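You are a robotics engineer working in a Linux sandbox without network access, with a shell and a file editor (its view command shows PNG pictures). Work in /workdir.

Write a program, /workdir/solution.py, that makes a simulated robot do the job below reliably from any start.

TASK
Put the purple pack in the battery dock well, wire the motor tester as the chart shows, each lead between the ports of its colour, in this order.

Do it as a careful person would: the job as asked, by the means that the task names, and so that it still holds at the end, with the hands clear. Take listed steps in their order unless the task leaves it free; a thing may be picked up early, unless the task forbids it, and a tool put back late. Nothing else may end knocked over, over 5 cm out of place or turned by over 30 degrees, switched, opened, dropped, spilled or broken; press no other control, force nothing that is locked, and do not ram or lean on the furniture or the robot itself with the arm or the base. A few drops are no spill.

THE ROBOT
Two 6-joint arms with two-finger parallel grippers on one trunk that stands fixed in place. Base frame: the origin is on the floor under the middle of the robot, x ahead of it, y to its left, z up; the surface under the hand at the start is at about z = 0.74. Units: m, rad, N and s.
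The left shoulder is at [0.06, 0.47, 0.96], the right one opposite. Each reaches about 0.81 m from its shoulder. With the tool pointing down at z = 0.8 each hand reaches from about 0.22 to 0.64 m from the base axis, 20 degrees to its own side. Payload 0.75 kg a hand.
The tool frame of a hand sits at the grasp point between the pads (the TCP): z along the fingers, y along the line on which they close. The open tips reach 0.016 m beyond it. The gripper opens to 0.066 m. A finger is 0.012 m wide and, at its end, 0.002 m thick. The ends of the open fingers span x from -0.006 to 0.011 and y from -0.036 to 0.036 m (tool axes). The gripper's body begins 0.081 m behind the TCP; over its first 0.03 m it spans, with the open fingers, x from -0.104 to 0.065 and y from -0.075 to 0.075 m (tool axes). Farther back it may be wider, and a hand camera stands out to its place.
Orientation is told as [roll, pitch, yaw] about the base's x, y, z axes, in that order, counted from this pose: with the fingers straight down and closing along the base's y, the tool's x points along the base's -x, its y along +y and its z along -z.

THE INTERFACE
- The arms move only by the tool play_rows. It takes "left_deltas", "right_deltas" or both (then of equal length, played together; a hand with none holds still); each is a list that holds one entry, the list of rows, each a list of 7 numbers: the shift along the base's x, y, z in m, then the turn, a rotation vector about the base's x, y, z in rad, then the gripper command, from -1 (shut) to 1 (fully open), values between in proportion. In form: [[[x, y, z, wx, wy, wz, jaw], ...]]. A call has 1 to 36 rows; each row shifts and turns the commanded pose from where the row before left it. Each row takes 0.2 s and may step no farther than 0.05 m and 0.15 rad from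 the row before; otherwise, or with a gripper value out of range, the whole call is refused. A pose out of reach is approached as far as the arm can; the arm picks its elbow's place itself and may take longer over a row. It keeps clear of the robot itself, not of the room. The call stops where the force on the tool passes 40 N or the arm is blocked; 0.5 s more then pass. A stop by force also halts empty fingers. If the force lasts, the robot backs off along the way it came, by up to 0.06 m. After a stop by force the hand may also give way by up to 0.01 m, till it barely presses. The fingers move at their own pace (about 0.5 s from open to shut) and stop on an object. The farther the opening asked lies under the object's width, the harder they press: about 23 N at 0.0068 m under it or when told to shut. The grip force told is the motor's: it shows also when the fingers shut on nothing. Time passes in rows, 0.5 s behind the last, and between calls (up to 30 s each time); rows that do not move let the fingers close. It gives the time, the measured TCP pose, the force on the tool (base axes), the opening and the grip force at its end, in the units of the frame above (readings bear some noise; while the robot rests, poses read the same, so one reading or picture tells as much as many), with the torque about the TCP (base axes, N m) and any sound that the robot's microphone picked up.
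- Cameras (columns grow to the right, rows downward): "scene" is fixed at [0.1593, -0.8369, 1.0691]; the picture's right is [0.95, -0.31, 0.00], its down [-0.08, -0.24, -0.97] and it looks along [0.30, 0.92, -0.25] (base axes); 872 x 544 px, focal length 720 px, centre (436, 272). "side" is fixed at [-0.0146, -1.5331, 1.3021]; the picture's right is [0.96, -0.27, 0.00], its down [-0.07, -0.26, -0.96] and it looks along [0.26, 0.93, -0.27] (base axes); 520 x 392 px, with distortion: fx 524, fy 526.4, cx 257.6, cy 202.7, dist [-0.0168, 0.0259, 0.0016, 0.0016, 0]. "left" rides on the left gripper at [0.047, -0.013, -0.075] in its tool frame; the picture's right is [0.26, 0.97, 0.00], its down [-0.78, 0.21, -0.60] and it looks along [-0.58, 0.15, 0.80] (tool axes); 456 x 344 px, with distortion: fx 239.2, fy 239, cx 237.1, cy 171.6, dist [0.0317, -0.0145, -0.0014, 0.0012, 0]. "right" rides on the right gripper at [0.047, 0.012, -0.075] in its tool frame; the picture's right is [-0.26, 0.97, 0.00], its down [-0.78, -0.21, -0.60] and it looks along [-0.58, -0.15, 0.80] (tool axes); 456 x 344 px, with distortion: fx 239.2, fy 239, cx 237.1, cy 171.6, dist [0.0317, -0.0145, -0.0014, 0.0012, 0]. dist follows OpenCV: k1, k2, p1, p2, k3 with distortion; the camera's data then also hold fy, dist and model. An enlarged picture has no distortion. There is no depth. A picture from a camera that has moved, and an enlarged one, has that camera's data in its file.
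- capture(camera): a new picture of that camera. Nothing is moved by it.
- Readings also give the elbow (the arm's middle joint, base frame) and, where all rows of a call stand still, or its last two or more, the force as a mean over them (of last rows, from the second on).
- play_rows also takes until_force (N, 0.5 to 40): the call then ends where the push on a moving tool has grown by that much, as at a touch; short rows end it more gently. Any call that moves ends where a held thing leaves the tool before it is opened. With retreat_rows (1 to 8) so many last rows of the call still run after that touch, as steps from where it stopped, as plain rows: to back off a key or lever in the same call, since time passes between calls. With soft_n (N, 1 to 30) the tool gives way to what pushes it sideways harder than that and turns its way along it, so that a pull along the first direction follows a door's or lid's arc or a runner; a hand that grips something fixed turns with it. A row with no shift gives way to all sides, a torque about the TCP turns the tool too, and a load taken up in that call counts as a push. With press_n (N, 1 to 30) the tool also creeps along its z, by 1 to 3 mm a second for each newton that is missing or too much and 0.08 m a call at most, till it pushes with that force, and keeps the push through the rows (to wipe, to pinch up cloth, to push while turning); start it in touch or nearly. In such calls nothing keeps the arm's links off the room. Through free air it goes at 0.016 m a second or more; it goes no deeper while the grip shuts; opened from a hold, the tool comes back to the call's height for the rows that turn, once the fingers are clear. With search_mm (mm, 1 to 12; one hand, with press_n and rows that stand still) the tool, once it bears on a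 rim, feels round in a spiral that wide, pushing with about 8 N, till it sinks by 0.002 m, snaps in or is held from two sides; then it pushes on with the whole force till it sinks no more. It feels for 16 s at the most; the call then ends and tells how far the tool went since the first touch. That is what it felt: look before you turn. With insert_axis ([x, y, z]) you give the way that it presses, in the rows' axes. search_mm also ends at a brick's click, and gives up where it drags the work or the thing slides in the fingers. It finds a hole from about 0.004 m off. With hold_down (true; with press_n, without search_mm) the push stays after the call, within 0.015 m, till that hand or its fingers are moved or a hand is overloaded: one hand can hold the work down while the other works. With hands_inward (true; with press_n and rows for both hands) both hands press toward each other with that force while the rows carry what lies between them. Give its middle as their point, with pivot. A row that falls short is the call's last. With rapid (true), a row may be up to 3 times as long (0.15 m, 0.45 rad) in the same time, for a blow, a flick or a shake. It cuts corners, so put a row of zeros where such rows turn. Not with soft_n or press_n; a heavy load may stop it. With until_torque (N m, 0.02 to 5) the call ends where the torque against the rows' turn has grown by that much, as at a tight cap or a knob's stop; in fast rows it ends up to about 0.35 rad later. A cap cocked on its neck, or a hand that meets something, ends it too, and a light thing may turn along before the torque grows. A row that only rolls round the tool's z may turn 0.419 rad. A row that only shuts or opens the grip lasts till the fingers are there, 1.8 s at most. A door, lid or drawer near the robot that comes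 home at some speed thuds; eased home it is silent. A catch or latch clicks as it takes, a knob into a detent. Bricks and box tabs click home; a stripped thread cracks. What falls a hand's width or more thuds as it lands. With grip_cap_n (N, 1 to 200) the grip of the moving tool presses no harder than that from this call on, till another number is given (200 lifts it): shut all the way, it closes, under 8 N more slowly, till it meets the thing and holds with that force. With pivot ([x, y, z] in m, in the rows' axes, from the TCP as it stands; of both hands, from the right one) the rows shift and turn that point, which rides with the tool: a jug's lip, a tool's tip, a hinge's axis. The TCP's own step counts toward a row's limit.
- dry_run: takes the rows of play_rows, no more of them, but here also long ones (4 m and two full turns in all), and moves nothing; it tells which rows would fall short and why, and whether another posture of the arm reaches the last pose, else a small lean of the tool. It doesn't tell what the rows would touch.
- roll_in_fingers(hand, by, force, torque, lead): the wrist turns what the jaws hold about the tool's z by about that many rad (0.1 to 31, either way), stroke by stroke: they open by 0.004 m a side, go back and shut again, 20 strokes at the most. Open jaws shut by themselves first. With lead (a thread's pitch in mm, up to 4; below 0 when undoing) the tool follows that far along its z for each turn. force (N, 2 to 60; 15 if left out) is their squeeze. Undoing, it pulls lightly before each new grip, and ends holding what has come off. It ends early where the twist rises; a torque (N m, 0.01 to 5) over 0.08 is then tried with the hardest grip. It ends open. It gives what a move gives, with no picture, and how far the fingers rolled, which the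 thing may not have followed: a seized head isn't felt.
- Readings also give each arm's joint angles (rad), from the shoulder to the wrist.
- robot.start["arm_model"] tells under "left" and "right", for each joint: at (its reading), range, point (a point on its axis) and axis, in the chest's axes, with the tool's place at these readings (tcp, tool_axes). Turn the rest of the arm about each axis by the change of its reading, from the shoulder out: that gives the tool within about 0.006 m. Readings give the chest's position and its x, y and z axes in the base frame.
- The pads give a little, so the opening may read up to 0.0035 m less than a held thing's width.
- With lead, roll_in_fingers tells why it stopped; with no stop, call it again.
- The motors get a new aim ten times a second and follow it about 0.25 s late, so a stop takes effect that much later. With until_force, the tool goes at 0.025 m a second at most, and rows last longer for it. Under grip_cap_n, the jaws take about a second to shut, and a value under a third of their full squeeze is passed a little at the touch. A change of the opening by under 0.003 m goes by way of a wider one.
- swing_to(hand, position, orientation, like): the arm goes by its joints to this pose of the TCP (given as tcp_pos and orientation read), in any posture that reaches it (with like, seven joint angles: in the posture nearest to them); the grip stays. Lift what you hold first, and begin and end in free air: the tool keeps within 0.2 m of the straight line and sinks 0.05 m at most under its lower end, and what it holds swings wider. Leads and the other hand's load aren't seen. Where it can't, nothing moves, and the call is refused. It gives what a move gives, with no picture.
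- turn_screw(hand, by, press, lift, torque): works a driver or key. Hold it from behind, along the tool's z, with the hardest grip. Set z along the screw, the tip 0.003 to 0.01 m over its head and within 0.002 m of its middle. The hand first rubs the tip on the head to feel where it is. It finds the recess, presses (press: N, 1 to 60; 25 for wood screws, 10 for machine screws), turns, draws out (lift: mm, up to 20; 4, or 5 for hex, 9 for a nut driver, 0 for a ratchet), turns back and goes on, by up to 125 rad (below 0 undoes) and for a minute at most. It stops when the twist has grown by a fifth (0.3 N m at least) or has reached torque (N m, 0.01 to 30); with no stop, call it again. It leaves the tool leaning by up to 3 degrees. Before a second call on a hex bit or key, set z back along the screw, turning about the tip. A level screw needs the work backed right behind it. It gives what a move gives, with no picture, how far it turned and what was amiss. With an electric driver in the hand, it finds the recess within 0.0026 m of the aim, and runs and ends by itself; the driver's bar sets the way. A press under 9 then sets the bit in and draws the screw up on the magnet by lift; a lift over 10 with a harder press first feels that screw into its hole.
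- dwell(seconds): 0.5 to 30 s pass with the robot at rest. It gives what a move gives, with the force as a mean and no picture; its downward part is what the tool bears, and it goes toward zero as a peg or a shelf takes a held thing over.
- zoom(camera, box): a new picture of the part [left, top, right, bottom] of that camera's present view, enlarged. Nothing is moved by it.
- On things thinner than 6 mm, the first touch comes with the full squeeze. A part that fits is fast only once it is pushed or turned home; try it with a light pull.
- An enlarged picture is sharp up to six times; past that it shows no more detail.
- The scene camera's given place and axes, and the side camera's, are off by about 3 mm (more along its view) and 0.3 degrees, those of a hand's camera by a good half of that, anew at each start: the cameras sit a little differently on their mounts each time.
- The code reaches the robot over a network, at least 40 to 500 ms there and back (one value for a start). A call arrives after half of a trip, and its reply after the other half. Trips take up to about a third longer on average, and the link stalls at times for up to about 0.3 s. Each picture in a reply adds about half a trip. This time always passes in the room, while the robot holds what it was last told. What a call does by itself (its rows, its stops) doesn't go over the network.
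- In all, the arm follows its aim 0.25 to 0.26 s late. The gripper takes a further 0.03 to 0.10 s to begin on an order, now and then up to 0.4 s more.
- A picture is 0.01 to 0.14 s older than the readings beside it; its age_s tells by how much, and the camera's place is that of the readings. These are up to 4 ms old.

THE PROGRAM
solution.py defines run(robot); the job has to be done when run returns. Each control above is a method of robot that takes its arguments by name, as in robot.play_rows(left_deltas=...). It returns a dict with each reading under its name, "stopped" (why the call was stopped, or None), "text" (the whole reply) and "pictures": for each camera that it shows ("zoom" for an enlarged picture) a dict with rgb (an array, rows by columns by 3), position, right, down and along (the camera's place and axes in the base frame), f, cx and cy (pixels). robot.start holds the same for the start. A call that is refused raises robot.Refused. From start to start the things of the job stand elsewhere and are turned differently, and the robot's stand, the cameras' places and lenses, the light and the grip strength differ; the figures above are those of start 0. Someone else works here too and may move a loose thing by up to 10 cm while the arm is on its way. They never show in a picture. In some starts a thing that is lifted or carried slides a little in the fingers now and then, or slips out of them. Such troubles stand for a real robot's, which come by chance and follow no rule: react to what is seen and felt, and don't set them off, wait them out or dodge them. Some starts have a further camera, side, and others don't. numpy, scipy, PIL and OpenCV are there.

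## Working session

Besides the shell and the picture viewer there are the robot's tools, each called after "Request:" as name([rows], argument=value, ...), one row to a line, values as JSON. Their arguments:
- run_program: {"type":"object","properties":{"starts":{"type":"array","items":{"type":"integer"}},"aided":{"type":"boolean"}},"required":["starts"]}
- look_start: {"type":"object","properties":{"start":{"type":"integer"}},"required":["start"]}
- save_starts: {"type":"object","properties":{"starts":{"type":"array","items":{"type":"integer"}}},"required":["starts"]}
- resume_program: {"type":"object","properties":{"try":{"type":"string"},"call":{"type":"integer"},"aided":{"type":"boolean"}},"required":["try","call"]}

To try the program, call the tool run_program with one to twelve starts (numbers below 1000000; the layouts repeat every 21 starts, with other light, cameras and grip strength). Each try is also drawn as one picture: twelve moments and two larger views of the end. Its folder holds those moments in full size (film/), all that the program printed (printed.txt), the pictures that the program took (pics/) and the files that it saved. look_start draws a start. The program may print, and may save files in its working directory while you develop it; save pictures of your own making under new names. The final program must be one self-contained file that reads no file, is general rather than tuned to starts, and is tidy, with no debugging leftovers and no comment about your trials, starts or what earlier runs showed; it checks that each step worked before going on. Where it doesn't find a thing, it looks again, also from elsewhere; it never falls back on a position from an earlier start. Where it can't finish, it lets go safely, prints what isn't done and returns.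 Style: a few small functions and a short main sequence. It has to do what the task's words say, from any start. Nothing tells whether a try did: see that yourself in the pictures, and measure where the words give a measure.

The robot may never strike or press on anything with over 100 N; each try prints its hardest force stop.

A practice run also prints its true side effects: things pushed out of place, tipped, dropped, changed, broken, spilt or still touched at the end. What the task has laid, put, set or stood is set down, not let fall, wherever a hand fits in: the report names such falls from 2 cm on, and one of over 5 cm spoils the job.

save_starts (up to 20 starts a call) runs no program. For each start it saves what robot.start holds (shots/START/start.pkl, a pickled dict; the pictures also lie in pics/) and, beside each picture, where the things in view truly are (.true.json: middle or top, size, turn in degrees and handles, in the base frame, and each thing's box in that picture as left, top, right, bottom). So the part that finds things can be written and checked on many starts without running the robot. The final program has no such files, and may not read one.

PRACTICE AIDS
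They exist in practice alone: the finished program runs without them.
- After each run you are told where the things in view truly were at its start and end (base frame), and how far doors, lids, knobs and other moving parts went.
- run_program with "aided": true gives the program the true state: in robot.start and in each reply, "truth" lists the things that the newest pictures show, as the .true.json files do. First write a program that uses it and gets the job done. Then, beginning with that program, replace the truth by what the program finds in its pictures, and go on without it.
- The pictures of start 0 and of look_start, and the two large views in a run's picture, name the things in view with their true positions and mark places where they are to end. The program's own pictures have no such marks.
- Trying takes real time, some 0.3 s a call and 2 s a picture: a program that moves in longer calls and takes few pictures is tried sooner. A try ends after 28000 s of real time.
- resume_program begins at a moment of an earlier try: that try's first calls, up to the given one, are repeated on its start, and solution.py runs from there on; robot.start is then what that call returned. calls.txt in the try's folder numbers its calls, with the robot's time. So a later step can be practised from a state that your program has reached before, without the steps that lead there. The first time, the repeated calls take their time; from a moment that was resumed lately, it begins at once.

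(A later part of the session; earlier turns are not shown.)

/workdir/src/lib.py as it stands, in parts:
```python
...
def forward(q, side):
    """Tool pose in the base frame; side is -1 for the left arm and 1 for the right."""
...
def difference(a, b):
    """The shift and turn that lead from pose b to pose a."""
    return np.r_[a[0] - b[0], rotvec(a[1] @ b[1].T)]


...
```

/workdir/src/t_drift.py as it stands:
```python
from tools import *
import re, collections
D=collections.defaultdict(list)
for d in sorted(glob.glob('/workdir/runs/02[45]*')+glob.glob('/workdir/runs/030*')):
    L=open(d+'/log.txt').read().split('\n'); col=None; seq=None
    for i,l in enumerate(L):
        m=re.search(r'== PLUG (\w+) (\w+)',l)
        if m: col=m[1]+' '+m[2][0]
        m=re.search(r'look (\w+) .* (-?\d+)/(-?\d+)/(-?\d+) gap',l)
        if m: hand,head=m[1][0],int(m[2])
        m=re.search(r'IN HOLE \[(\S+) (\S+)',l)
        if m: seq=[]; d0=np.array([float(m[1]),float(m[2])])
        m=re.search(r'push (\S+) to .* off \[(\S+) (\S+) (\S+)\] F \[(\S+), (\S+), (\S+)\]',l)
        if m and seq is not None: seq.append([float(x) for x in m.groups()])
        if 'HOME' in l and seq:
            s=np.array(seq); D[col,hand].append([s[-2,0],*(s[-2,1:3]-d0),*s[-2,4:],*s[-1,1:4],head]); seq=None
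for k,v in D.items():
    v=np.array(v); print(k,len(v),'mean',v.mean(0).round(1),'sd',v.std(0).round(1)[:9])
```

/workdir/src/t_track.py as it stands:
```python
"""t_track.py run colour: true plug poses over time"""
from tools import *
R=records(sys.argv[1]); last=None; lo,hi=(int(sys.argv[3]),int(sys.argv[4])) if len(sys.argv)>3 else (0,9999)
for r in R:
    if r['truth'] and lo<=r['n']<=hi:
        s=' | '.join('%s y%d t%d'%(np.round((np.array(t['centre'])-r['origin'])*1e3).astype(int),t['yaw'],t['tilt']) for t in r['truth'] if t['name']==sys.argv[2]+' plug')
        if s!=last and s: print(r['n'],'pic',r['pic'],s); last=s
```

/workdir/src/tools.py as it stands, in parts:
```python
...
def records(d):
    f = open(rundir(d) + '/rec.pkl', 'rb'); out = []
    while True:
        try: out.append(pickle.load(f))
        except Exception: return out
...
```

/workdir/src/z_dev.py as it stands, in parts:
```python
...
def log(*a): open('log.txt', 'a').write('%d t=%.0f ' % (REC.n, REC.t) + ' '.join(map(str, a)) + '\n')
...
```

```bash
cd /workdir/src; python3 t_drift.py | cut -c1-200; grep -n "" ../runs/030_start55/log.txt | awk '{split($1,a,":"); if (a[2]>=224 && a[2]<=244) print}' | grep -v "nudge to\|shift to" | cut -c1-150 | head -30; python3 t_track.py 030_55 orange 224 244
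```

```text
('white t', 'l') 21 mean [ 8.3 -0.7  0.2  5.2 -1.5  9.8 -0.1 -0.1  0.  -0.1] sd [3.6 0.8 0.4 2.5 1.9 5.5 0.1 0.1 0.2]
('white m', 'l') 20 mean [ 8.5 -0.8  0.3  4.6 -1.1 10.2 -0.1 -0.2  0.  -9.4] sd [2.3 0.9 0.3 2.5 2.1 2.4 0.1 0.1 0.1]
('orange m', 'l') 21 mean [ 9.3 -0.9 -0.1  4.8 -1.4 11.7 -0.  -0.2 -0.1  1.7] sd [3.2 1.2 0.2 2.5 1.5 3.6 0.2 0.2 0.2]
('orange t', 'l') 20 mean [ 8.5 -0.6 -0.2  4.4 -1.8 10.5 -0.  -0.2 -0.   0.2] sd [2.7 0.8 0.3 3.1 1.9 2.8 0.2 0.2 0.1]
('yellow m', 'l') 23 mean [ 9.5 -0.6 -0.   4.1 -1.  12.8 -0.1 -0.2  0.1  1.8] sd [3.5 0.8 0.3 2.8 1.4 4.4 0.1 0.2 0.4]
('yellow t', 'l') 19 mean [ 7.7 -0.7 -0.   4.  -1.  10.  -0.1 -0.1 -0.  -0.1] sd [2.5 0.9 0.2 2.6 1.7 1.9 0.1 0.2 0.1]
('blue m', 'l') 19 mean [ 7.2 -0.4 -0.   4.1 -1.  10.2 -0.1 -0.1 -0.   3.7] sd [2.1 0.6 0.2 2.3 1.6 1.7 0.1 0.2 0.1]
('blue t', 'l') 19 mean [ 7.7 -0.6  0.   4.4 -1.6 10.3 -0.  -0.2 -0.  -0.1] sd [1.6 0.6 0.3 2.3 1.9 1.9 0.1 0.2 0.1]
('red t', 'r') 18 mean [ 8.4 -2.2  0.2  4.8  1.1 10.8  0.1  0.   0.1  1.1] sd [3.8 3.3 0.9 2.6 2.2 5.2 0.3 0.2 0.3]
('red p', 'r') 19 mean [ 7.3 -1.2 -0.   2.9  0.4  9.9 -0.   0.1  0.   0.3] sd [1.6 0.7 0.5 2.3 1.6 1.9 0.1 0.3 0.2]
('black t', 'r') 14 mean [ 7.2 -1.  -0.   5.2  2.5 10.1  0.   0.1  0.  -0.1] sd [2.9 1.3 0.2 1.7 1.7 2.9 0.1 0.2 0.1]
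('black p', 'r') 14 mean [ 7.4 -0.9 -0.1  4.6  1.4  9.5  0.   0.1 -0.  -0.1] sd [1.9 0.9 0.4 2.5 1.7 1.6 0.1 0.3 0.2]
('black t', 'l') 5 mean [ 9.5 -0.7 -0.1  5.3 -2.7 12.6 -0.  -0.   0.3 -0.4] sd [3.9 0.5 0.2 1.9 0.9 6.2 0.1 0.1 0.3]
('black p', 'l') 4 mean [ 6.4 -1.2  0.6  1.   1.8  9.2  0.1  0.1  0.2 -5.2] sd [1.1 0.7 0.6 2.1 1.7 0.9 0.1 0.3 0. ]
('red t', 'l') 1 mean [ 7.  -0.4  0.   7.8 -3.7  8.6  0.1  0.2  0.1  0. ] sd [0. 0. 0. 0. 0. 0. 0. 0. 0.]
('red p', 'l') 1 mean [ 7.  -0.6 -0.6  0.   1.7 10.3  0.2  1.   0.1  1. ] sd [0. 0. 0. 0. 0. 0. 0. 0. 0.]
248:224 t=356       push 4.0 to [15.9 282.4 29.5] off [0.1 0.2 1.0] F [2.8, -1.1, 5.4] gap 9.9
249:224 t=356   IN HOLE [-0.0 0.6 -3.5]
250:225 t=357       push 2.0 to [16.0 282.0 28.0] off [0.2 0.4 1.7] F [0.0, -0.1, 4.3] gap 9.9
251:226 t=358       push 4.5 to [16.0 282.0 27.2] off [-0.0 0.5 2.0] F [4.7, -0.7, 4.8] gap 9.9
252:227 t=359       push 7.0 to [16.0 282.0 26.7] off [-1.3 0.5 0.2] F [6.6, -2.6, 3.9] gap 9.9
253:228 t=360       push 7.0 to [16.0 282.0 24.5] off [-1.6 0.5 1.5] F [6.4, -2.1, 6.1] gap 9.9
254:229 t=360       push 7.0 to [16.0 282.0 23.4] off [-1.5 0.4 2.0] F [5.9, -2.0, 6.9] gap 9.9
255:230 t=361       push 9.5 to [16.0 282.0 23.0] off [-1.5 0.7 1.9] F [6.9, -2.7, 9.8] gap 9.9
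256:231 t=362       push 12.0 to [16.0 282.0 22.3] off [-2.2 0.6 1.7] F [9.3, -3.8, 13.9] gap 9.9
257:232 t=363       push 14.5 to [16.0 282.0 21.5] off [-3.4 0.4 1.4] F [9.2, -3.2, 16.9] gap 9.9
258:233 t=363       push 14.5 to [16.0 282.0 20.4] off [-3.9 0.4 2.0] F [8.3, 0.3, 16.1] gap 9.9
259:234 t=364       push 17.0 to [16.0 282.0 19.9] off [-4.1 0.1 2.0] F [8.3, -1.4, 20.4] gap 9.9
260:235 t=365       push 17.0 to [16.0 282.0 21.0] off [-4.4 0.2 0.6] F [7.9, -2.9, 21.1] gap 9.9
261:236 t=366       push 0.0 to [9.6 284.5 49.0] off [-0.2 -0.5 -0.1] F [6.3, -4.8, -2.2] gap 9.9
262:236 t=366   HOME [-4.6 -0.2 1.4]
263:237 t=368    ! {'stopped': 'stopped in row 4 (left hand): the force on the tool passed its limit at 40 N (the readings are from after the stop); t
264:238 t=368 ** SETBACK stopped in row 4 (left hand): the force on the tool passed its limit at 40 N (the readings are from after the stop); the comm
265:240 t=370   plan_release 0.0 [-135.6 132.3 15.4] 90/-36/0
266:241 t=373    ! {'stopped': 'stopped in row 7 (left hand): the held thing left the tool; the commanded pose is now the measured one'}
267:242 t=374 ** SETBACK stopped in row 7 (left hand): the held thing left the tool; the commanded pose is now the measured one
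268:243 t=374    grip 18 gap 17.9 [-25.8 253.9 61.7]
269:244 t=376 == PLUG orange motor cpu 92
224 pic 53 [-83 360   9] y-26 t76 | [ 16 283  54] y92 t2
225 pic 53 [-83 360   9] y-26 t76 | [ 16 282  53] y91 t1
226 pic 53 [-83 360   9] y-26 t76 | [ 16 282  53] y92 t1
227 pic 53 [-83 360   9] y-26 t76 | [ 15 283  51] y91 t2
228 pic 53 [-83 360   9] y-26 t76 | [ 15 283  50] y91 t3
229 pic 53 [-83 360   9] y-26 t76 | [ 15 283  49] y91 t3
230 pic 53 [-83 360   9] y-26 t76 | [ 15 283  49] y92 t3
231 pic 53 [-83 360   9] y-26 t76 | [ 15 283  48] y92 t4
232 pic 53 [-83 360   9] y-26 t76 | [ 14 283  47] y92 t6
233 pic 53 [-83 360   9] y-26 t76 | [ 14 283  46] y92 t6
234 pic 53 [-83 360   9] y-26 t76 | [ 14 283  46] y93 t7
236 pic 53 [-83 360   9] y-26 t76 | [ 14 283  45] y93 t7
237 pic 53 [-83 360   9] y-26 t76 | [ 13 283  46] y92 t9
238 pic 53 [-83 360   9] y-26 t76 | [ 14 283  46] y92 t8
239 pic 53 [-83 360   9] y-26 t76 | [ 13 283  46] y91 t10
240 pic 53 [-83 360   9] y-26 t76 | [ 13 283  46] y91 t9
241 pic 53 [-83 360   9] y-26 t76 | [ 16 282  47] y89 t1
```

```bash
cd /workdir/src; cat > lg.sh <<'E'
#!/bin/sh
# lg.sh 030_55 lo hi [filter]
awk -v lo=$2 -v hi=$3 '$1>=lo && $1<=hi' ../runs/$(echo $1 | sed s/_/_start/)/log.txt | grep -v "${4:-shift to}" | sed 's/ t=[0-9]* */ /' | cut -c1-${W:-150}
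E
sh lg.sh 030_55 336 344; python3 t_track.py 030_55 orange 330 346 | cut -c1-80; sh lg.sh 030_57 263 269;  python3 t_track.py 030_57 orange 255 270 | cut -c1-80; sh lg.sh 030_57 381 387;  python3 t_track.py 030_57 yellow 374 388 | cut -c1-80
```

```text
336 look left pic 75 95 corr [-0.3 0.2 -0.1] at [-77.5 364.6 63.9] -6/-19/-22 gap 21.9
336 found [-91.3 349.2 11.6] az-173 dip15 s0.62 err [5.8 0.8 -1.2] 140d
336 fit [-89.6 348.8 12.6] az-173 dip25 s0.70 err [7.5 0.5 -0.3] 130d
336 grasp plan left 0.4 [-89.6 348.8 12.6] -7/-17/-19 slant 46
338 look left pic 76 23 corr [-0.0 -0.0 0.0] at [-87.0 352.0 35.6] -7/-19/-21 gap 21.9
338 found [-91.4 349.4 12.5] az-172 dip21 s0.61 err [5.7 1.0 -0.3] 134d
338 fit [-89.6 349.0 12.3] az-173 dip25 s0.58 err [7.5 0.6 -0.5] 130d
338 grasp plan left 0.5 [-89.6 349.0 12.3] -7/-17/-19 slant 46
340 nudge to [-88.3 350.1 15.9] off [-2.5 -0.1 4.3]
341 nudge to [-88.3 350.1 15.9] off [-3.5 -0.2 4.7]
342 push 0.0 to [-89.6 349.0 12.3] off [-0.0 -0.6 7.5] F [0.0, 0.7, 1.1] gap 21.9
343 push 0.0 to [-89.6 349.0 12.3] off [0.2 -1.1 7.3] F [0.0, -0.1, 1.4] gap 21.9
344 push 0.0 to [-89.6 349.0 12.3] off [0.1 -1.1 7.2] F [0.4, 0.4, 1.3] gap 21.9
344 ** SETBACK something keeps the fingers from the plug
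344 == PLUG orange tester cpu 125
330 pic 72 [ 16 282  44] y5 t1 | [-93 348  11] y-95 t66
345 pic 76 [ 16 282  44] y5 t1 | [-94 348  10] y-74 t67
263 look left pic 62 27 corr [0.1 -0.1 -0.0] at [-100.8 362.4 31.8] -8/-17/-10 gap 22.2
263 found [-106.6 357.3 8.5] az177 dip19 s0.61 err [-0.7 0.1 -4.4] 9d | [-84.8 351.0 32.2] az1 dip50 s0.14 err [21.1 -6.2 19.3] 105d
263 fit [-106.3 357.0 12.2] az179 dip26 s0.62 err [-0.4 -0.3 -0.7] 3d
263 grasp plan left 0.2 [-106.3 357.0 12.2] -8/-18/-10 slant 46
265 nudge to [-105.0 357.5 15.9] off [0.5 3.5 4.1]
266 nudge to [-105.0 357.5 15.9] off [0.7 3.2 4.2]
267 push 0.0 to [-106.3 357.0 12.2] off [2.5 3.3 7.8] F [-2.2, 5.0, 18.7] gap 22.5
268 push 0.0 to [-106.3 357.0 12.2] off [2.6 2.9 7.6] F [-0.4, 5.1, 19.3] gap 22.3
269 push 0.0 to [-106.3 357.0 12.2] off [2.8 2.5 7.6] F [-1.9, 6.3, 20.2] gap 22.7
269 ** SETBACK something keeps the fingers from the plug
269 == PLUG orange tester cpu 87
255 pic 58 [-110  357   11] y93 t65 | [ 16 282  44] y102 t1
265 pic 62 [-110  357   11] y92 t66 | [ 16 282  44] y102 t1
266 pic 62 [-110  356   11] y92 t66 | [ 16 282  44] y102 t1
268 pic 62 [-110  356   11] y91 t66 | [ 16 282  44] y102 t1
270 pic 62 [-114  357    9] y91 t73 | [ 16 282  44] y102 t1
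382 look left pic 87 22 corr [-0.1 0.3 -0.3] at [-100.1 350.0 30.5] -29/14/0 gap 22.0
382 found [-95.7 348.7 7.1] az153 dip4 s0.63 err [7.9 -3.5 -3.3] 157d
382 fit [-96.1 347.9 10.5] az151 dip17 s0.54 err [7.5 -4.2 0.0] 144d
382 grasp plan left 1.6 [-96.3 348.0 11.7] -29/7/0 slant 80
384 nudge to [-96.7 348.3 15.6] off [0.5 0.7 1.8]
385 push 0.0 to [-96.3 348.0 11.7] off [1.5 0.7 5.5] F [-5.3, 4.2, 12.5] gap 22.1
386 push 0.0 to [-96.3 348.0 11.7] off [1.6 -0.0 5.4] F [-4.1, 4.3, 14.8] gap 22.1
387 push 0.0 to [-96.3 348.0 11.7] off [2.0 -0.4 5.6] F [-3.3, 3.4, 13.5] gap 22.0
387 ** SETBACK something keeps the fingers from the plug
387 == PLUG yellow tester cpu 127
374 pic 83 [-16 282  44] y92 t1 | [-100  350    9] y-121 t71
384 pic 87 [-16 282  44] y92 t1 | [-100  350    9] y-118 t72
385 pic 87 [-16 282  44] y92 t1 | [-101  350    9] y-117 t72
```

```bash
cd /workdir/src; python3 see.py 030_57 61,62,86,87 4 1; python3 - <<'E'
from tools import *
for run,lo,hi in (('030_55',338,344),('030_55',426,430),('030_57',266,268)):
  for r in records(run):
    if r['kind']=='call' and lo<=r['n']<=hi and 'left_joint angles' in r['r']: print(run,r['n'],r['r']['left_joint angles'],r['r'].get('left_wrist_torque'), {k:v for k,v in r['r'].items() if not k.startswith(('left','right','chest','t')) and v})
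    if r['kind']=='follow' and r['n'] in (hi,): print('   cmd',r['command'],'q',r['q'])
E
```

```text
030_55 339 [0.459, 0.731, 0.0, 1.559, 0.511, 1.114, 0.112] [0.05, -0.03, 0.02] {'stops so far': '1, the hardest at 40 N'}
030_55 340 [0.459, 0.735, 0.0, 1.559, 0.511, 1.121, 0.112] [0.01, -0.04, 0.04] {'stops so far': '1, the hardest at 40 N'}
030_55 341 [0.459, 0.735, 0.0, 1.559, 0.511, 1.126, 0.112] [0.0, -0.05, 0.01] {'stops so far': '1, the hardest at 40 N'}
030_55 342 [0.461, 0.735, 0.0, 1.559, 0.511, 1.114, 0.112] [0.03, 0.07, -0.03] {'stops so far': '1, the hardest at 40 N'}
030_55 343 [0.461, 0.735, 0.0, 1.559, 0.513, 1.11, 0.112] [0.01, 0.05, -0.04] {'stops so far': '1, the hardest at 40 N'}
030_55 344 [0.461, 0.735, 0.0, 1.559, 0.513, 1.11, 0.112] [0.03, 0.0, -0.05] {'stops so far': '1, the hardest at 40 N'}
   cmd [0.4852 0.7033 1.5821 0.4799 1.0646 0.1328] q [0.4614 0.7341 1.5591 0.5133 1.109  0.1128]
030_55 426 [0.991, 1.026, 0.0, 0.848, -0.051, 1.129, -0.679] [-0.01, -0.03, 0.04] {'stops so far': '1, the hardest at 40 N'}
030_55 427 [0.991, 1.038, 0.0, 0.822, -0.049, 1.154, -0.675] [0.03, 0.02, -0.06] {'stops so far': '1, the hardest at 40 N'}
030_55 428 [0.991, 1.037, 0.0, 0.855, -0.052, 1.11, -0.674] [0.02, 0.03, 0.02] {'stops so far': '1, the hardest at 40 N'}
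030_55 429 [0.991, 1.037, 0.0, 0.855, -0.052, 1.11, -0.674] [0.02, -0.01, -0.01] {'stops so far': '1, the hardest at 40 N'}
030_55 430 [0.991, 1.037, 0.0, 0.855, -0.052, 1.11, -0.674] [-0.06, -0.01, -0.02] {'stops so far': '1, the hardest at 40 N'}
   cmd [ 0.9878  0.9598  0.9571 -0.0579  0.9909 -0.6789] q [ 0.9907  1.0365  0.8558 -0.0514  1.1091 -0.6728]
030_57 266 [0.532, 0.696, 0.0, 1.588, 0.307, 1.114, 0.197] [0.27, 0.12, -0.01] {}
030_57 267 [0.532, 0.696, 0.0, 1.588, 0.307, 1.112, 0.197] [0.41, 0.19, -0.03] {}
030_57 268 [0.532, 0.696, 0.0, 1.588, 0.311, 1.11, 0.197] [0.4, 0.17, -0.01] {}
   cmd [0.5498 0.7126 1.5807 0.3175 1.0909 0.191 ] q [0.5314 0.6954 1.5891 0.31   1.1097 0.1987]
```

View /workdir/v/a.png

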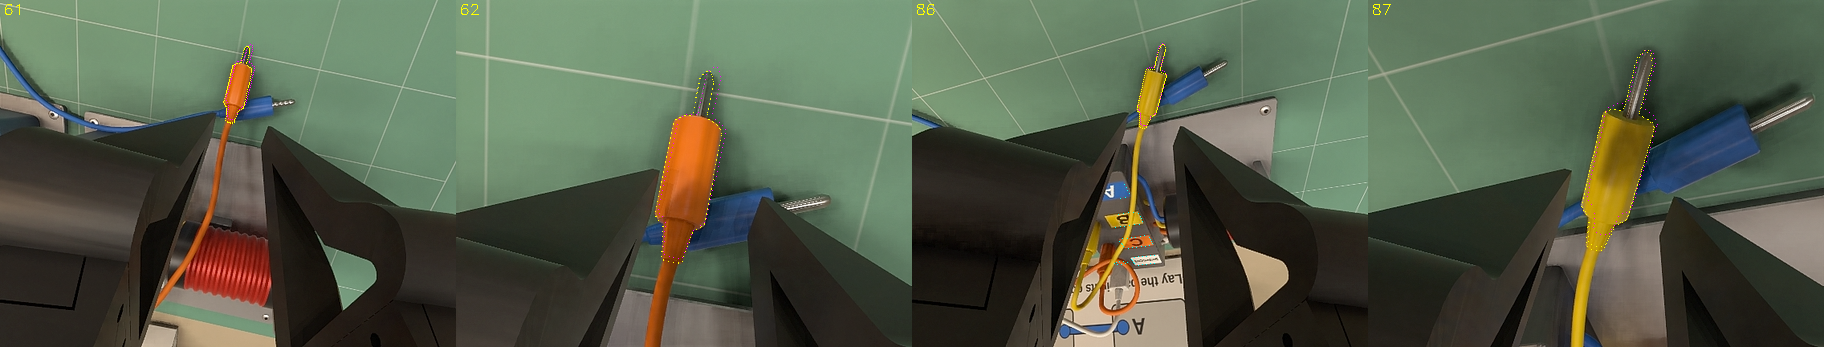

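```bash
cd /workdir/src; sh lg.sh 030_55 422 430 | cut -c1-130; python3 - <<'E'
from tools import *
Q=[]
for d in sorted(glob.glob('/workdir/runs/030*')):
  for r in records(d):
    if r['kind']=='follow':
        e=r['command']-r['q']-r['load']; Q.append(np.r_[r['q'],e,r['n'],int(d[-2:]),r['hand']=='left',r['push'] is not None])
Q=np.array(Q); print(np.histogram(Q[:,4],np.arange(.2,2.2,.1))[0])
print(np.histogram(Q[:,4],np.arange(1.06,1.16,.01))[0])
B=Q[(np.abs(Q[:,6:12]).max(1)>.04)&(Q[:,15]==0)]
print(len(B)); print(B[:25,:15].round(3))
E
```

```text
422 look left pic 96 123 corr [-0.3 -0.2 -0.1] at [-107.7 127.9 63.6] -97/-4/8 gap 22.0
422 found [-94.4 127.4 13.5] az68 dip36 s0.60 err [-0.9 3.9 7.5] 39d | [-101.0 98.0 26.5] az63 dip63 s0.15 err [-7.5 -25.5 20.5] 6
422 fit [-93.6 124.0 6.2] az82 dip-2 s0.32 err [-0.1 0.4 0.2] 3d
422 grasp plan left 1.7 [-93.8 124.2 9.2] -100/7/10 slant 100
424 look left pic 97 24 corr [0.2 0.1 0.0] at [-100.3 126.6 30.6] -100/5/8 gap 22.0
424 found [-96.1 129.9 16.9] az68 dip47 s0.62 err [-2.5 6.4 10.9] 49d | [-100.3 102.7 20.6] az-89 dip33 s0.17 err [-6.7 -20.9 14.6
424 fit [-94.0 124.0 6.1] az83 dip-2 s0.49 err [-0.4 0.5 0.1] 2d
424 grasp plan left 1.9 [-94.2 124.2 9.3] -99/8/10 slant 100
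426 nudge to [-94.8 124.8 13.2] off [0.3 -0.1 14.4]
427 nudge to [-94.8 124.8 13.2] off [0.1 -0.6 14.7]
428 push 0.0 to [-94.2 124.2 9.3] off [-0.6 0.7 9.9] F [2.4, -5.6, -0.7] gap 22.0
429 push 0.0 to [-94.2 124.2 9.3] off [-0.5 0.5 9.9] F [1.0, -1.1, -0.3] gap 22.0
430 push 0.0 to [-94.2 124.2 9.3] off [-0.4 0.5 10.0] F [-0.1, -0.7, 0.2] gap 22.0
430 ** SETBACK something keeps the fingers from the plug
430 == PLUG yellow motor cpu 167
[  1   3 104 397 606 770 494 298 468 567 614 230 260  93  40  12   1   0   1]
[44 53 54 46 74 80 76 55 44]
68
[[  0.865   0.677   1.69   -1.312   0.625   1.984  -0.004  -0.047   0.012   0.007   0.027  -0.006 239.     55.      1.   ]
 [  0.85    0.629   1.665   0.912   0.485   1.71   -0.009  -0.003  -0.031  -0.104   0.058   0.097 287.     55.      1.   ]
 [  1.011   0.943   0.6     0.006   1.673  -0.603   0.008  -0.07    0.15   -0.009  -0.127  -0.013 288.     55.      1.   ]
 [  1.016   0.865   0.794   0.052   1.491   0.878   0.026  -0.012   0.001  -0.054   0.004   0.023 290.     55.      1.   ]
 [  0.897   0.983   0.832   0.312   1.448   1.094   0.015   0.028  -0.035  -0.042   0.029   0.023 292.     55.      1.   ]
 [  0.866   1.099   0.779   0.436   1.473   1.081   0.014   0.031  -0.053  -0.036   0.036   0.017 294.     55.      1.   ]
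 [  0.871   1.129   0.781   0.453   1.449   1.062   0.023   0.022  -0.025  -0.041   0.029   0.016 296.     55.      1.   ]
 [  0.871   1.13    0.783   0.454   1.448   1.061   0.024   0.018  -0.04   -0.046   0.032   0.026 297.     55.      1.   ]
 [  0.871   1.13    0.783   0.454   1.448   1.061   0.023   0.018  -0.042  -0.046   0.034   0.026 298.     55.      1.   ]
 [  0.865   1.052   0.835   0.492   1.459   1.068   0.018   0.007  -0.054  -0.044   0.036   0.023 303.     55.      1.   ]
 [  0.871   0.156   1.665   0.009   1.283   2.283   0.012   0.026  -0.045  -0.011   0.068   0.007 305.     55.      1.   ]
 [  0.86    0.46    1.625  -0.35    1.108   1.916   0.007   0.046  -0.053  -0.029   0.062   0.003 306.     55.      1.   ]
 [  0.895   0.518   1.729  -1.028   0.644   1.683   0.012   0.029   0.     -0.067   0.043   0.05  307.     55.      1.   ]
 [  0.826   0.634   1.603  -1.018   0.605   1.615   0.012   0.027  -0.01   -0.082   0.045   0.069 309.     55.      1.   ]
 [  0.826   0.65    1.629  -1.102   0.578   1.714   0.023   0.031  -0.003  -0.064   0.053   0.061 312.     55.      1.   ]
 [  0.827   0.671   1.609  -1.094   0.58    1.709   0.016   0.025  -0.001  -0.07    0.046   0.063 314.     55.      1.   ]
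 [  0.812   0.554   1.732  -0.946   0.486   1.654   0.027  -0.003   0.003  -0.075   0.051   0.069 330.     55.      1.   ]
 [  0.705   0.401   1.571   0.007   1.246  -0.589  -0.001  -0.046   0.055  -0.003  -0.067  -0.005 331.     55.      1.   ]
 [  0.716   0.388   1.646   0.058   1.119   0.885   0.029  -0.012   0.004  -0.06    0.003   0.046 333.     55.      1.   ]
 [  0.451   0.705   1.55    0.499   1.153   0.129   0.018  -0.003   0.03   -0.036  -0.049   0.017 337.     55.      1.   ]
 [  0.458   0.73    1.56    0.51    1.113   0.113   0.023  -0.005   0.03   -0.031  -0.043   0.015 339.     55.      1.   ]
 [  0.458   0.733   1.56    0.511   1.119   0.113   0.023  -0.009   0.022  -0.034  -0.041   0.022 340.     55.      1.   ]
 [  0.658   0.345   1.594   0.008   1.268  -0.554   0.011  -0.043   0.056  -0.01   -0.071  -0.004 345.     55.      1.   ]
 [  0.668   0.37    1.657   0.056   1.143   0.921   0.032  -0.006   0.005  -0.059   0.003   0.046 347.     55.      1.   ]
 [  0.779   0.433   1.84   -0.245   0.778   1.343   0.032   0.026  -0.005  -0.076   0.027   0.075 349.     55.      1.   ]]
```

```bash
cd /workdir/src; python3 - <<'E'
from tools import *
for r in records('030_55'):
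    if r['kind']=='call' and (282<=r['n']<=288 or 237<=r['n']<=243) and r['name']!='zoom': print(r['n'],r['name'],len(r['kw'].get('left_deltas',[[]])[0]),r['r']['left_joint angles'],{k:str(v)[:150] for k,v in r['r'].items() if not k.startswith(('left','right','chest','t','stops')) and v})
Q=[]
for d in sorted(glob.glob('/workdir/runs/030*')):
  for r in records(d):
    if r['kind']=='follow' and r['push'] is None:
        s=-1 if r['hand']=='left' else 1
        e=difference(forward(r['command']-r['load'],s),forward(r['q'],s)); f=difference(forward(r['path'][-1],s),forward(r['q'],s))
        Q.append([np.linalg.norm(e[:3])*1e3,np.linalg.norm(e[3:]),np.linalg.norm(f[:3])*1e3,np.linalg.norm(f[3:]),r['n'],int(d[-2:])])
Q=np.array(Q)
for k in np.unique(Q[:,5]): print(k,np.percentile(Q[Q[:,5]==k][:,:4],[50,99,100],axis=0).T.round(3).tolist())
E
```

```text
237 play_rows 4 [0.869, 0.7, 0.0, 1.684, -1.382, 0.639, 2.077] {'stopped': 'stopped in row 4 (left hand): the force on the tool passed its limit at 40 N (the readings are from after the stop); the commanded pose is now the mea', 'stopped in row 4 (left hand)': 'the force on the tool passed its limit at 40 N (the readings are from after the stop); the commanded pose is now the measured one'}
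238 swing_to 0 [0.867, 0.7, 0.0, 1.684, -1.381, 0.637, 2.072] {}
239 play_rows 4 [0.864, 0.679, 0.0, 1.689, -1.311, 0.625, 1.983] {}
240 swing_to 0 [0.862, 0.677, 0.0, 1.689, -1.314, 0.62, 1.986] {}
241 play_rows 23 [0.901, 0.672, 0.0, 1.546, -0.787, 0.707, 1.789] {'stopped': 'stopped in row 7 (left hand): the held thing left the tool; the commanded pose is now the measured one', 'stopped in row 7 (left hand)': 'the held thing left the tool; the commanded pose is now the measured one'}
242 swing_to 0 [0.901, 0.672, 0.0, 1.546, -0.787, 0.705, 1.792] {}
243 play_rows 1 [0.901, 0.672, 0.0, 1.546, -0.782, 0.707, 1.789] {}
283 play_rows 4 [0.927, 0.679, 0.0, 1.571, -1.306, 0.89, 2.016] {}
284 play_rows 22 [0.89, 0.759, 0.0, 1.518, 0.782, 0.52, 1.843] {}
285 play_rows 4 [0.887, 0.787, 0.0, 1.508, 0.819, 0.503, 1.815] {}
286 play_rows 1 [0.885, 0.785, 0.0, 1.504, 0.834, 0.501, 1.803] {}
287 play_rows 5 [0.85, 0.63, 0.0, 1.663, 0.913, 0.485, 1.709] {}
288 play_rows 36 [1.011, 0.944, 0.0, 0.599, 0.007, 1.672, -0.604] {}
49.0 [[5.959, 13.675, 15.244], [0.011, 0.027, 0.03], [1.876, 6.004, 7.75], [0.006, 0.014, 0.017]]
53.0 [[6.333, 12.962, 13.706], [0.011, 0.024, 0.027], [1.951, 5.561, 7.281], [0.006, 0.015, 0.018]]
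55.0 [[7.002, 16.387, 129.457], [0.014, 0.068, 0.613], [2.474, 14.39, 121.382], [0.008, 0.061, 0.598]]
56.0 [[5.314, 11.704, 19.942], [0.012, 0.027, 0.034], [1.506, 5.912, 8.475], [0.006, 0.015, 0.019]]
57.0 [[6.951, 14.447, 15.089], [0.013, 0.026, 0.027], [2.074, 5.707, 8.922], [0.007, 0.016, 0.018]]
58.0 [[6.588, 13.337, 15.621], [0.012, 0.025, 0.028], [1.879, 5.135, 6.944], [0.007, 0.014, 0.018]]
59.0 [[5.825, 14.516, 41.296], [0.012, 0.029, 0.06], [1.919, 5.178, 32.766], [0.007, 0.015, 0.047]]
60.0 [[6.29, 13.704, 19.119], [0.012, 0.025, 0.033], [1.88, 6.276, 8.742], [0.007, 0.016, 0.017]]
61.0 [[7.061, 13.447, 14.592], [0.012, 0.026, 0.027], [1.978, 5.964, 7.357], [0.006, 0.015, 0.016]]
62.0 [[6.873, 15.175, 16.438], [0.012, 0.029, 0.036], [1.785, 5.511, 9.322], [0.006, 0.014, 0.018]]
```

```bash
cd /workdir/src; W=140 sh lg.sh 030_58 556 564 "look"; python3 t_track.py 030_58 red 556 564; W=140 sh lg.sh 030_53 538 551 look; W=140 sh lg.sh 030_56 612 616 look;  W=140 sh lg.sh 030_59 112 120 look
```

```text
556 == PLUG red pack cpu 179
558 pack 78 [-1.6 -0.6 3.1] [ 0.4  0.7 -0. ] err [-0.5 0.4 -0.4] yaw 0.0 tilt 0
562 found [-63.2 46.2 4.5] az-163 dip-0 s0.62 err [4.7 0.8 -1.5] 180d | [-76.2 35.5 46.7] az-177 dip59 s0.41 | [-26.1 55.1 7.8] az-171 dip12
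562 grasp plan left inf False
562 grasp plan right inf False
562 grasp plan left 1.3 [-77.2 35.9 47.3] 3/59/-20 slant 90
562 grasp plan right 0.0 [-76.2 35.5 46.7] 3/15/0 slant 46
562 grasp plan left inf False
562 grasp plan right inf False
562 grasp plan left inf False
562 grasp plan right inf False
562 chosen right [-76.2 35.5 46.7]
562 grasp plan right 0.0 [-76.2 35.5 46.7] 3/15/0 slant 46
564 found [-63.3 45.8 4.9] az-163 dip-0 s0.63 err [4.7 0.4 -1.1] 180d
564 fit [-64.1 46.2 5.0] az-163 dip-0 s0.55 err [3.8 0.7 -1.0] 180d
564 grasp plan right inf False
564 ** SETBACK no pose to grasp from
564 == PLUG red pack cpu 183
556 pic 117 [-66  46   6] y-73 t90
538 == PLUG red tester cpu 183
538 found [-262.5 278.7 9.0] az-106 dip9 s0.49 | [-215.3 504.4 6.4] az74 dip-4 s0.41 err [1.1 4.4 0.4] 6d | [-224.7 448.6 7.6] az-95 dip3 s0
538 grasp plan left 1.5 [-262.5 278.7 13.5] 94/-24/33 slant 52
538 grasp plan right 2.4 [-262.1 278.2 13.3] 69/18/31 slant 100
538 grasp plan left 1.3 [-215.2 504.3 9.0] -106/-4/-10 slant 90
538 grasp plan right inf False
538 chosen right [-262.5 278.7 9.0]
538 grasp plan right 2.4 [-262.1 278.2 13.3] 69/18/31 slant 100
541 found [-267.0 276.2 18.3] az-92 dip50 s0.54 | [-252.5 334.3 5.5] az72 dip5 s0.20 | [-258.4 313.2 19.5] az65 dip60 s0.19
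541 grasp plan right 2.4 [-262.1 278.2 13.3] 69/18/31 slant 100
543 found [-263.6 281.4 4.9] az-100 dip0 s0.62 | [-274.7 265.8 48.1] az-78 dip74 s0.43
543 fit [-263.7 280.9 5.3] az-102 dip0 s0.48
543 grasp plan right inf False
543 ** SETBACK no pose to grasp from
543 == PLUG red tester cpu 188
548 found [-265.5 278.3 15.9] az-92 dip36 s0.60 | [-250.1 333.9 4.3] az73 dip-0 s0.19 | [-238.2 366.4 5.4] az66 dip0 s0.18
548 grasp plan left 0.7 [-265.5 278.3 15.9] 114/-1/31 slant 46
548 grasp plan right 2.9 [-265.0 277.8 16.8] 93/27/27 slant 80
548 chosen right [-265.5 278.3 15.9]
548 grasp plan right 2.9 [-265.0 277.8 16.8] 93/27/27 slant 80
551 found [-263.8 281.2 4.5] az-98 dip-0 s0.63 | [-270.7 277.9 32.6] az-97 dip42 s0.44
551 fit [-263.6 281.1 5.5] az-102 dip-0 s0.48
551 grasp plan right inf False
551 ** SETBACK no pose to grasp from
551 == PLUG red tester cpu 193
612 == PLUG black tester cpu 197
612 found [-230.1 -135.9 12.4] az-86 dip33 s0.37 | [-261.5 93.7 6.7] az94 dip-8 s0.32 | [-261.5 76.1 39.8] az99 dip18 s0.25
612 grasp plan left 2.3 [-230.1 -135.9 12.4] 110/-15/17 slant 40
612 grasp plan right 0.2 [-230.1 -135.9 12.4] 108/-9/17 slant 46
612 grasp plan left 1.9 [-261.1 93.6 11.2] -86/-8/-20 slant 90
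612 grasp plan right 2.5 [-261.3 93.6 9.3] -86/-8/-10 slant 90
612 grasp plan left 0.5 [-261.5 76.1 39.8] -102/-20/-30 slant 46
612 grasp plan right 0.2 [-261.5 76.1 39.8] -96/-23/-21 slant 46
612 chosen left [-230.1 -135.9 12.4]
612 grasp plan left 2.3 [-230.1 -135.9 12.4] 110/-15/17 slant 40
614 found [-234.0 -134.9 11.9] az-74 dip19 s0.54 | [-238.0 -50.9 7.7] az91 dip8 s0.19
614 grasp plan left 2.3 [-230.1 -135.9 12.4] 110/-15/17 slant 40
616 found [-230.3 -133.2 4.6] az-78 dip1 s0.56 | [-242.3 -128.9 34.8] az95 dip9 s0.24 | [-218.7 -136.8 33.1] az-116 dip57 s0.13
616 fit [-231.3 -133.2 5.5] az-82 dip-0 s0.51
616 grasp plan left inf False
616 ** SETBACK no pose to grasp from
616 == PLUG black tester cpu 205
112 == PLUG white motor cpu 35
117 found [-30.2 131.0 41.5] az-177 dip-4 s0.55 roll0 err [0.8 0.0 3.5] 4d | [-54.7 68.5 10.2] az179 dip2 s0.25 roll0 | [71.6 146.0 18.5] az
117 grasp plan left 3.7 [-31.4 131.6 45.4] 11/25/-18 slant 120
117 grasp plan right 1.3 [-30.1 131.1 44.0] 3/-4/0 slant 90
117 grasp plan left inf False
117 grasp plan right inf False
117 chosen left [-30.2 131.0 41.5]
117 grasp plan left 3.7 [-31.4 131.6 45.4] 11/25/-18 slant 120
120 found [-30.4 131.3 41.3] az180 dip8 s0.57 roll-0 err [0.6 0.3 3.3] 8d
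120 fit [-31.7 130.7 39.2] az-179 dip1 s0.57 roll1 err [-0.7 -0.3 1.2] 1d
120 grasp plan left inf False
120 ** SETBACK no pose to grasp from
120 == PLUG white motor cpu 45
```

```bash
cd /workdir/src; grep -n "def fit_pack" -B32 -A42 b_bench.py | sed -n 1,90p | cut -c1-170; sh lg.sh 030_62 38 70 | grep " pack " | tail -12
```

```text
39 pack 67 [-0.5 -1.0 3.1] [-0.2  3.4  0.1] err [-0.7 0.0 -0.4] yaw 0.0 tilt 0
41 pack 46 [3.1 -1.0 3.1] [ 0.1 -3.2  0.1] err [1.4 0.0 -0.4] yaw 0.0 tilt 0
43 pack 66 [2.5 -1.1 3.3] [ 0.2 -3.   0.2] err [0.8 -0.1 -0.2] yaw 0.0 tilt 0
45 pack 64 [2.2 -0.9 3.0] [ 0.4 -1.8  0.3] err [0.8 -0.0 -0.5] yaw 0.0 tilt 0
54 pack 54 [-2.9 -2.4 15.2] [-0.1  0.9  0.3] err [0.3 0.6 -1.3] yaw 0.0 tilt 2
67 pack 62 [0.7 -0.5 3.2] [ 0.7 -1.6 -0.1] err [0.3 0.4 -0.3] yaw 0.0 tilt 0
69 pack 49 [2.2 -0.5 3.9] [ 0.6 -4.7 -0.3] err [1.2 0.3 0.4] yaw 0.0 tilt 0
```

```bash
cd /workdir/src; grep -n "def fit_pack\|def find_pack\|^PACK\|def pack_" *.py | grep -v lib.py; sed -n '/^def fit_pack/,/^def [a-eg-z]/p' c_plug.py b_bench.py | head -60 | cut -c1-170; grep -n "PACK" b_bench.py c_plug.py | head
```

```text
c_plug.py:279:def pack_model():
c_plug.py:289:PACK = pack_model()
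c_plug.py:290:PACK_PATCHES = dict(purple=((-44, -29, 29, 44), (-19, -9, 9, 19)), white=((-7, 7), (-19, -9, 9, 19)),
c_plug.py:294:def fit_pack(view, pose, spread):
c_plug.py:303:def find_pack(view):
e_plan.py:161:PACK_LIFT = 24 * MM
e_plan.py:164:def pack_grips():
def fit_pack(view, pose, spread):
    """Score and pose of the pack, searched near the given pose; `spread` is in the pack's axes."""
    local, lever = view.within(*pose), np.diag(spread)
    lever[:3, 3:] = np.cross(lever[3:, 3:], local.p).T
    score, eye, axes, _ = locate(local, PACK, [], lever @ lever.T)
    R = view.R @ axes.T
    return score, (view.p - R @ eye, R)


def find_pack(view):
    """Score and pose of the pack that lies label up anywhere in the view."""
    rng = np.random.default_rng(0)
    maps = {colour: cv2.GaussianBlur(likeness(view, colour) * view.free, (0, 0), 1.2) for colour in PACK_PATCHES}
    rays = view.ray(rng.permutation(np.argwhere(maps["purple"] > 0.7))[:200, ::-1].astype(float))
    if len(rays) < 100:
        return 0, None

    def score(guesses):
        total = 0
        for colour, (xs, ys) in PACK_PATCHES.items():
            spots = np.add.outer(mm(*xs), 1j * mm(*ys)).ravel() * np.exp(1j * guesses[..., 2:])
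            points = np.stack([spots.real + guesses[..., :1], spots.imag + guesses[..., 1:2], 0 * spots.real + 0.025], -1)
            total += sample(maps[colour], view.pixel(points), cv2.BORDER_CONSTANT).mean(-1)
        return total

    centres = view.p + rays * (0.025 - view.p[2]) / np.minimum(rays[:, 2:], -1e-3)
    guesses = np.array([(*centre[:2], yaw) for centre in centres for yaw in np.arange(24) * np.pi / 12])
    guesses = guesses[np.argsort(-score(guesses))[:30]]
    for k in range(6):
        guesses, scores = climb(guesses, score, np.array([0.004, 0.004, 0.12]) * 0.7**k, rng)
    x, y, yaw = guesses[scores.argmax()]
    return fit_pack(view, (np.array([x, y, 4 * MM]), rot_z(yaw)), np.r_[mm(4, 4, 6), 0.12, 0.08, 0.08])


# ---------------------------------------------------------------- the bench

PAINT = dict(mat=(100, 135, 105), table=(195, 160, 118), tester=(78, 93, 102), motor=(103, 91, 83),
             dock=(224, 195, 162), ring=(165, 152, 140), purple=(150, 58, 165), white=(250, 240, 220),
             orange=(243, 118, 35), yellow=(237, 195, 39), blue=(46, 92, 170), red=(205, 40, 30),
             black=(32, 26, 22), shade=(70, 30, 80))
TOP = 34 * MM
PORT_ROW = dict(white=48, orange=16, yellow=-16, blue=-48)
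SUPPLY_ROW = dict(red=18, black=-18)
MAT = mm(-261.9, 92.8, -177.6, 521.9)
WORKTOP = mm(-294, 140, -250, 700)
SOLIDS = mm((-63, 63, 78, 229, 0, 33.5), (-63, 63, 268, 322, 0, 33.5), (-25, 25, 322, 405, 0, 48),
            (-75, 75, 66, 241, 0, 3.5), (-75, 75, 256, 419, 0, 3.5), (-66, 66, -41, 41, 0, 3.5),
            (-54, 54, -29, 29, 0, 16))


def edge(a, b, left, right, count, ridge=False):
c_plug.py:289:PACK = pack_model()
c_plug.py:290:PACK_PATCHES = dict(purple=((-44, -29, 29, 44), (-19, -9, 9, 19)), white=((-7, 7), (-19, -9, 9, 19)),
c_plug.py:298:    score, eye, axes, _ = locate(local, PACK, [], lever @ lever.T)
c_plug.py:306:    maps = {colour: cv2.GaussianBlur(likeness(view, colour) * view.free, (0, 0), 1.2) for colour in PACK_PATCHES}
c_plug.py:313:        for colour, (xs, ys) in PACK_PATCHES.items():
```

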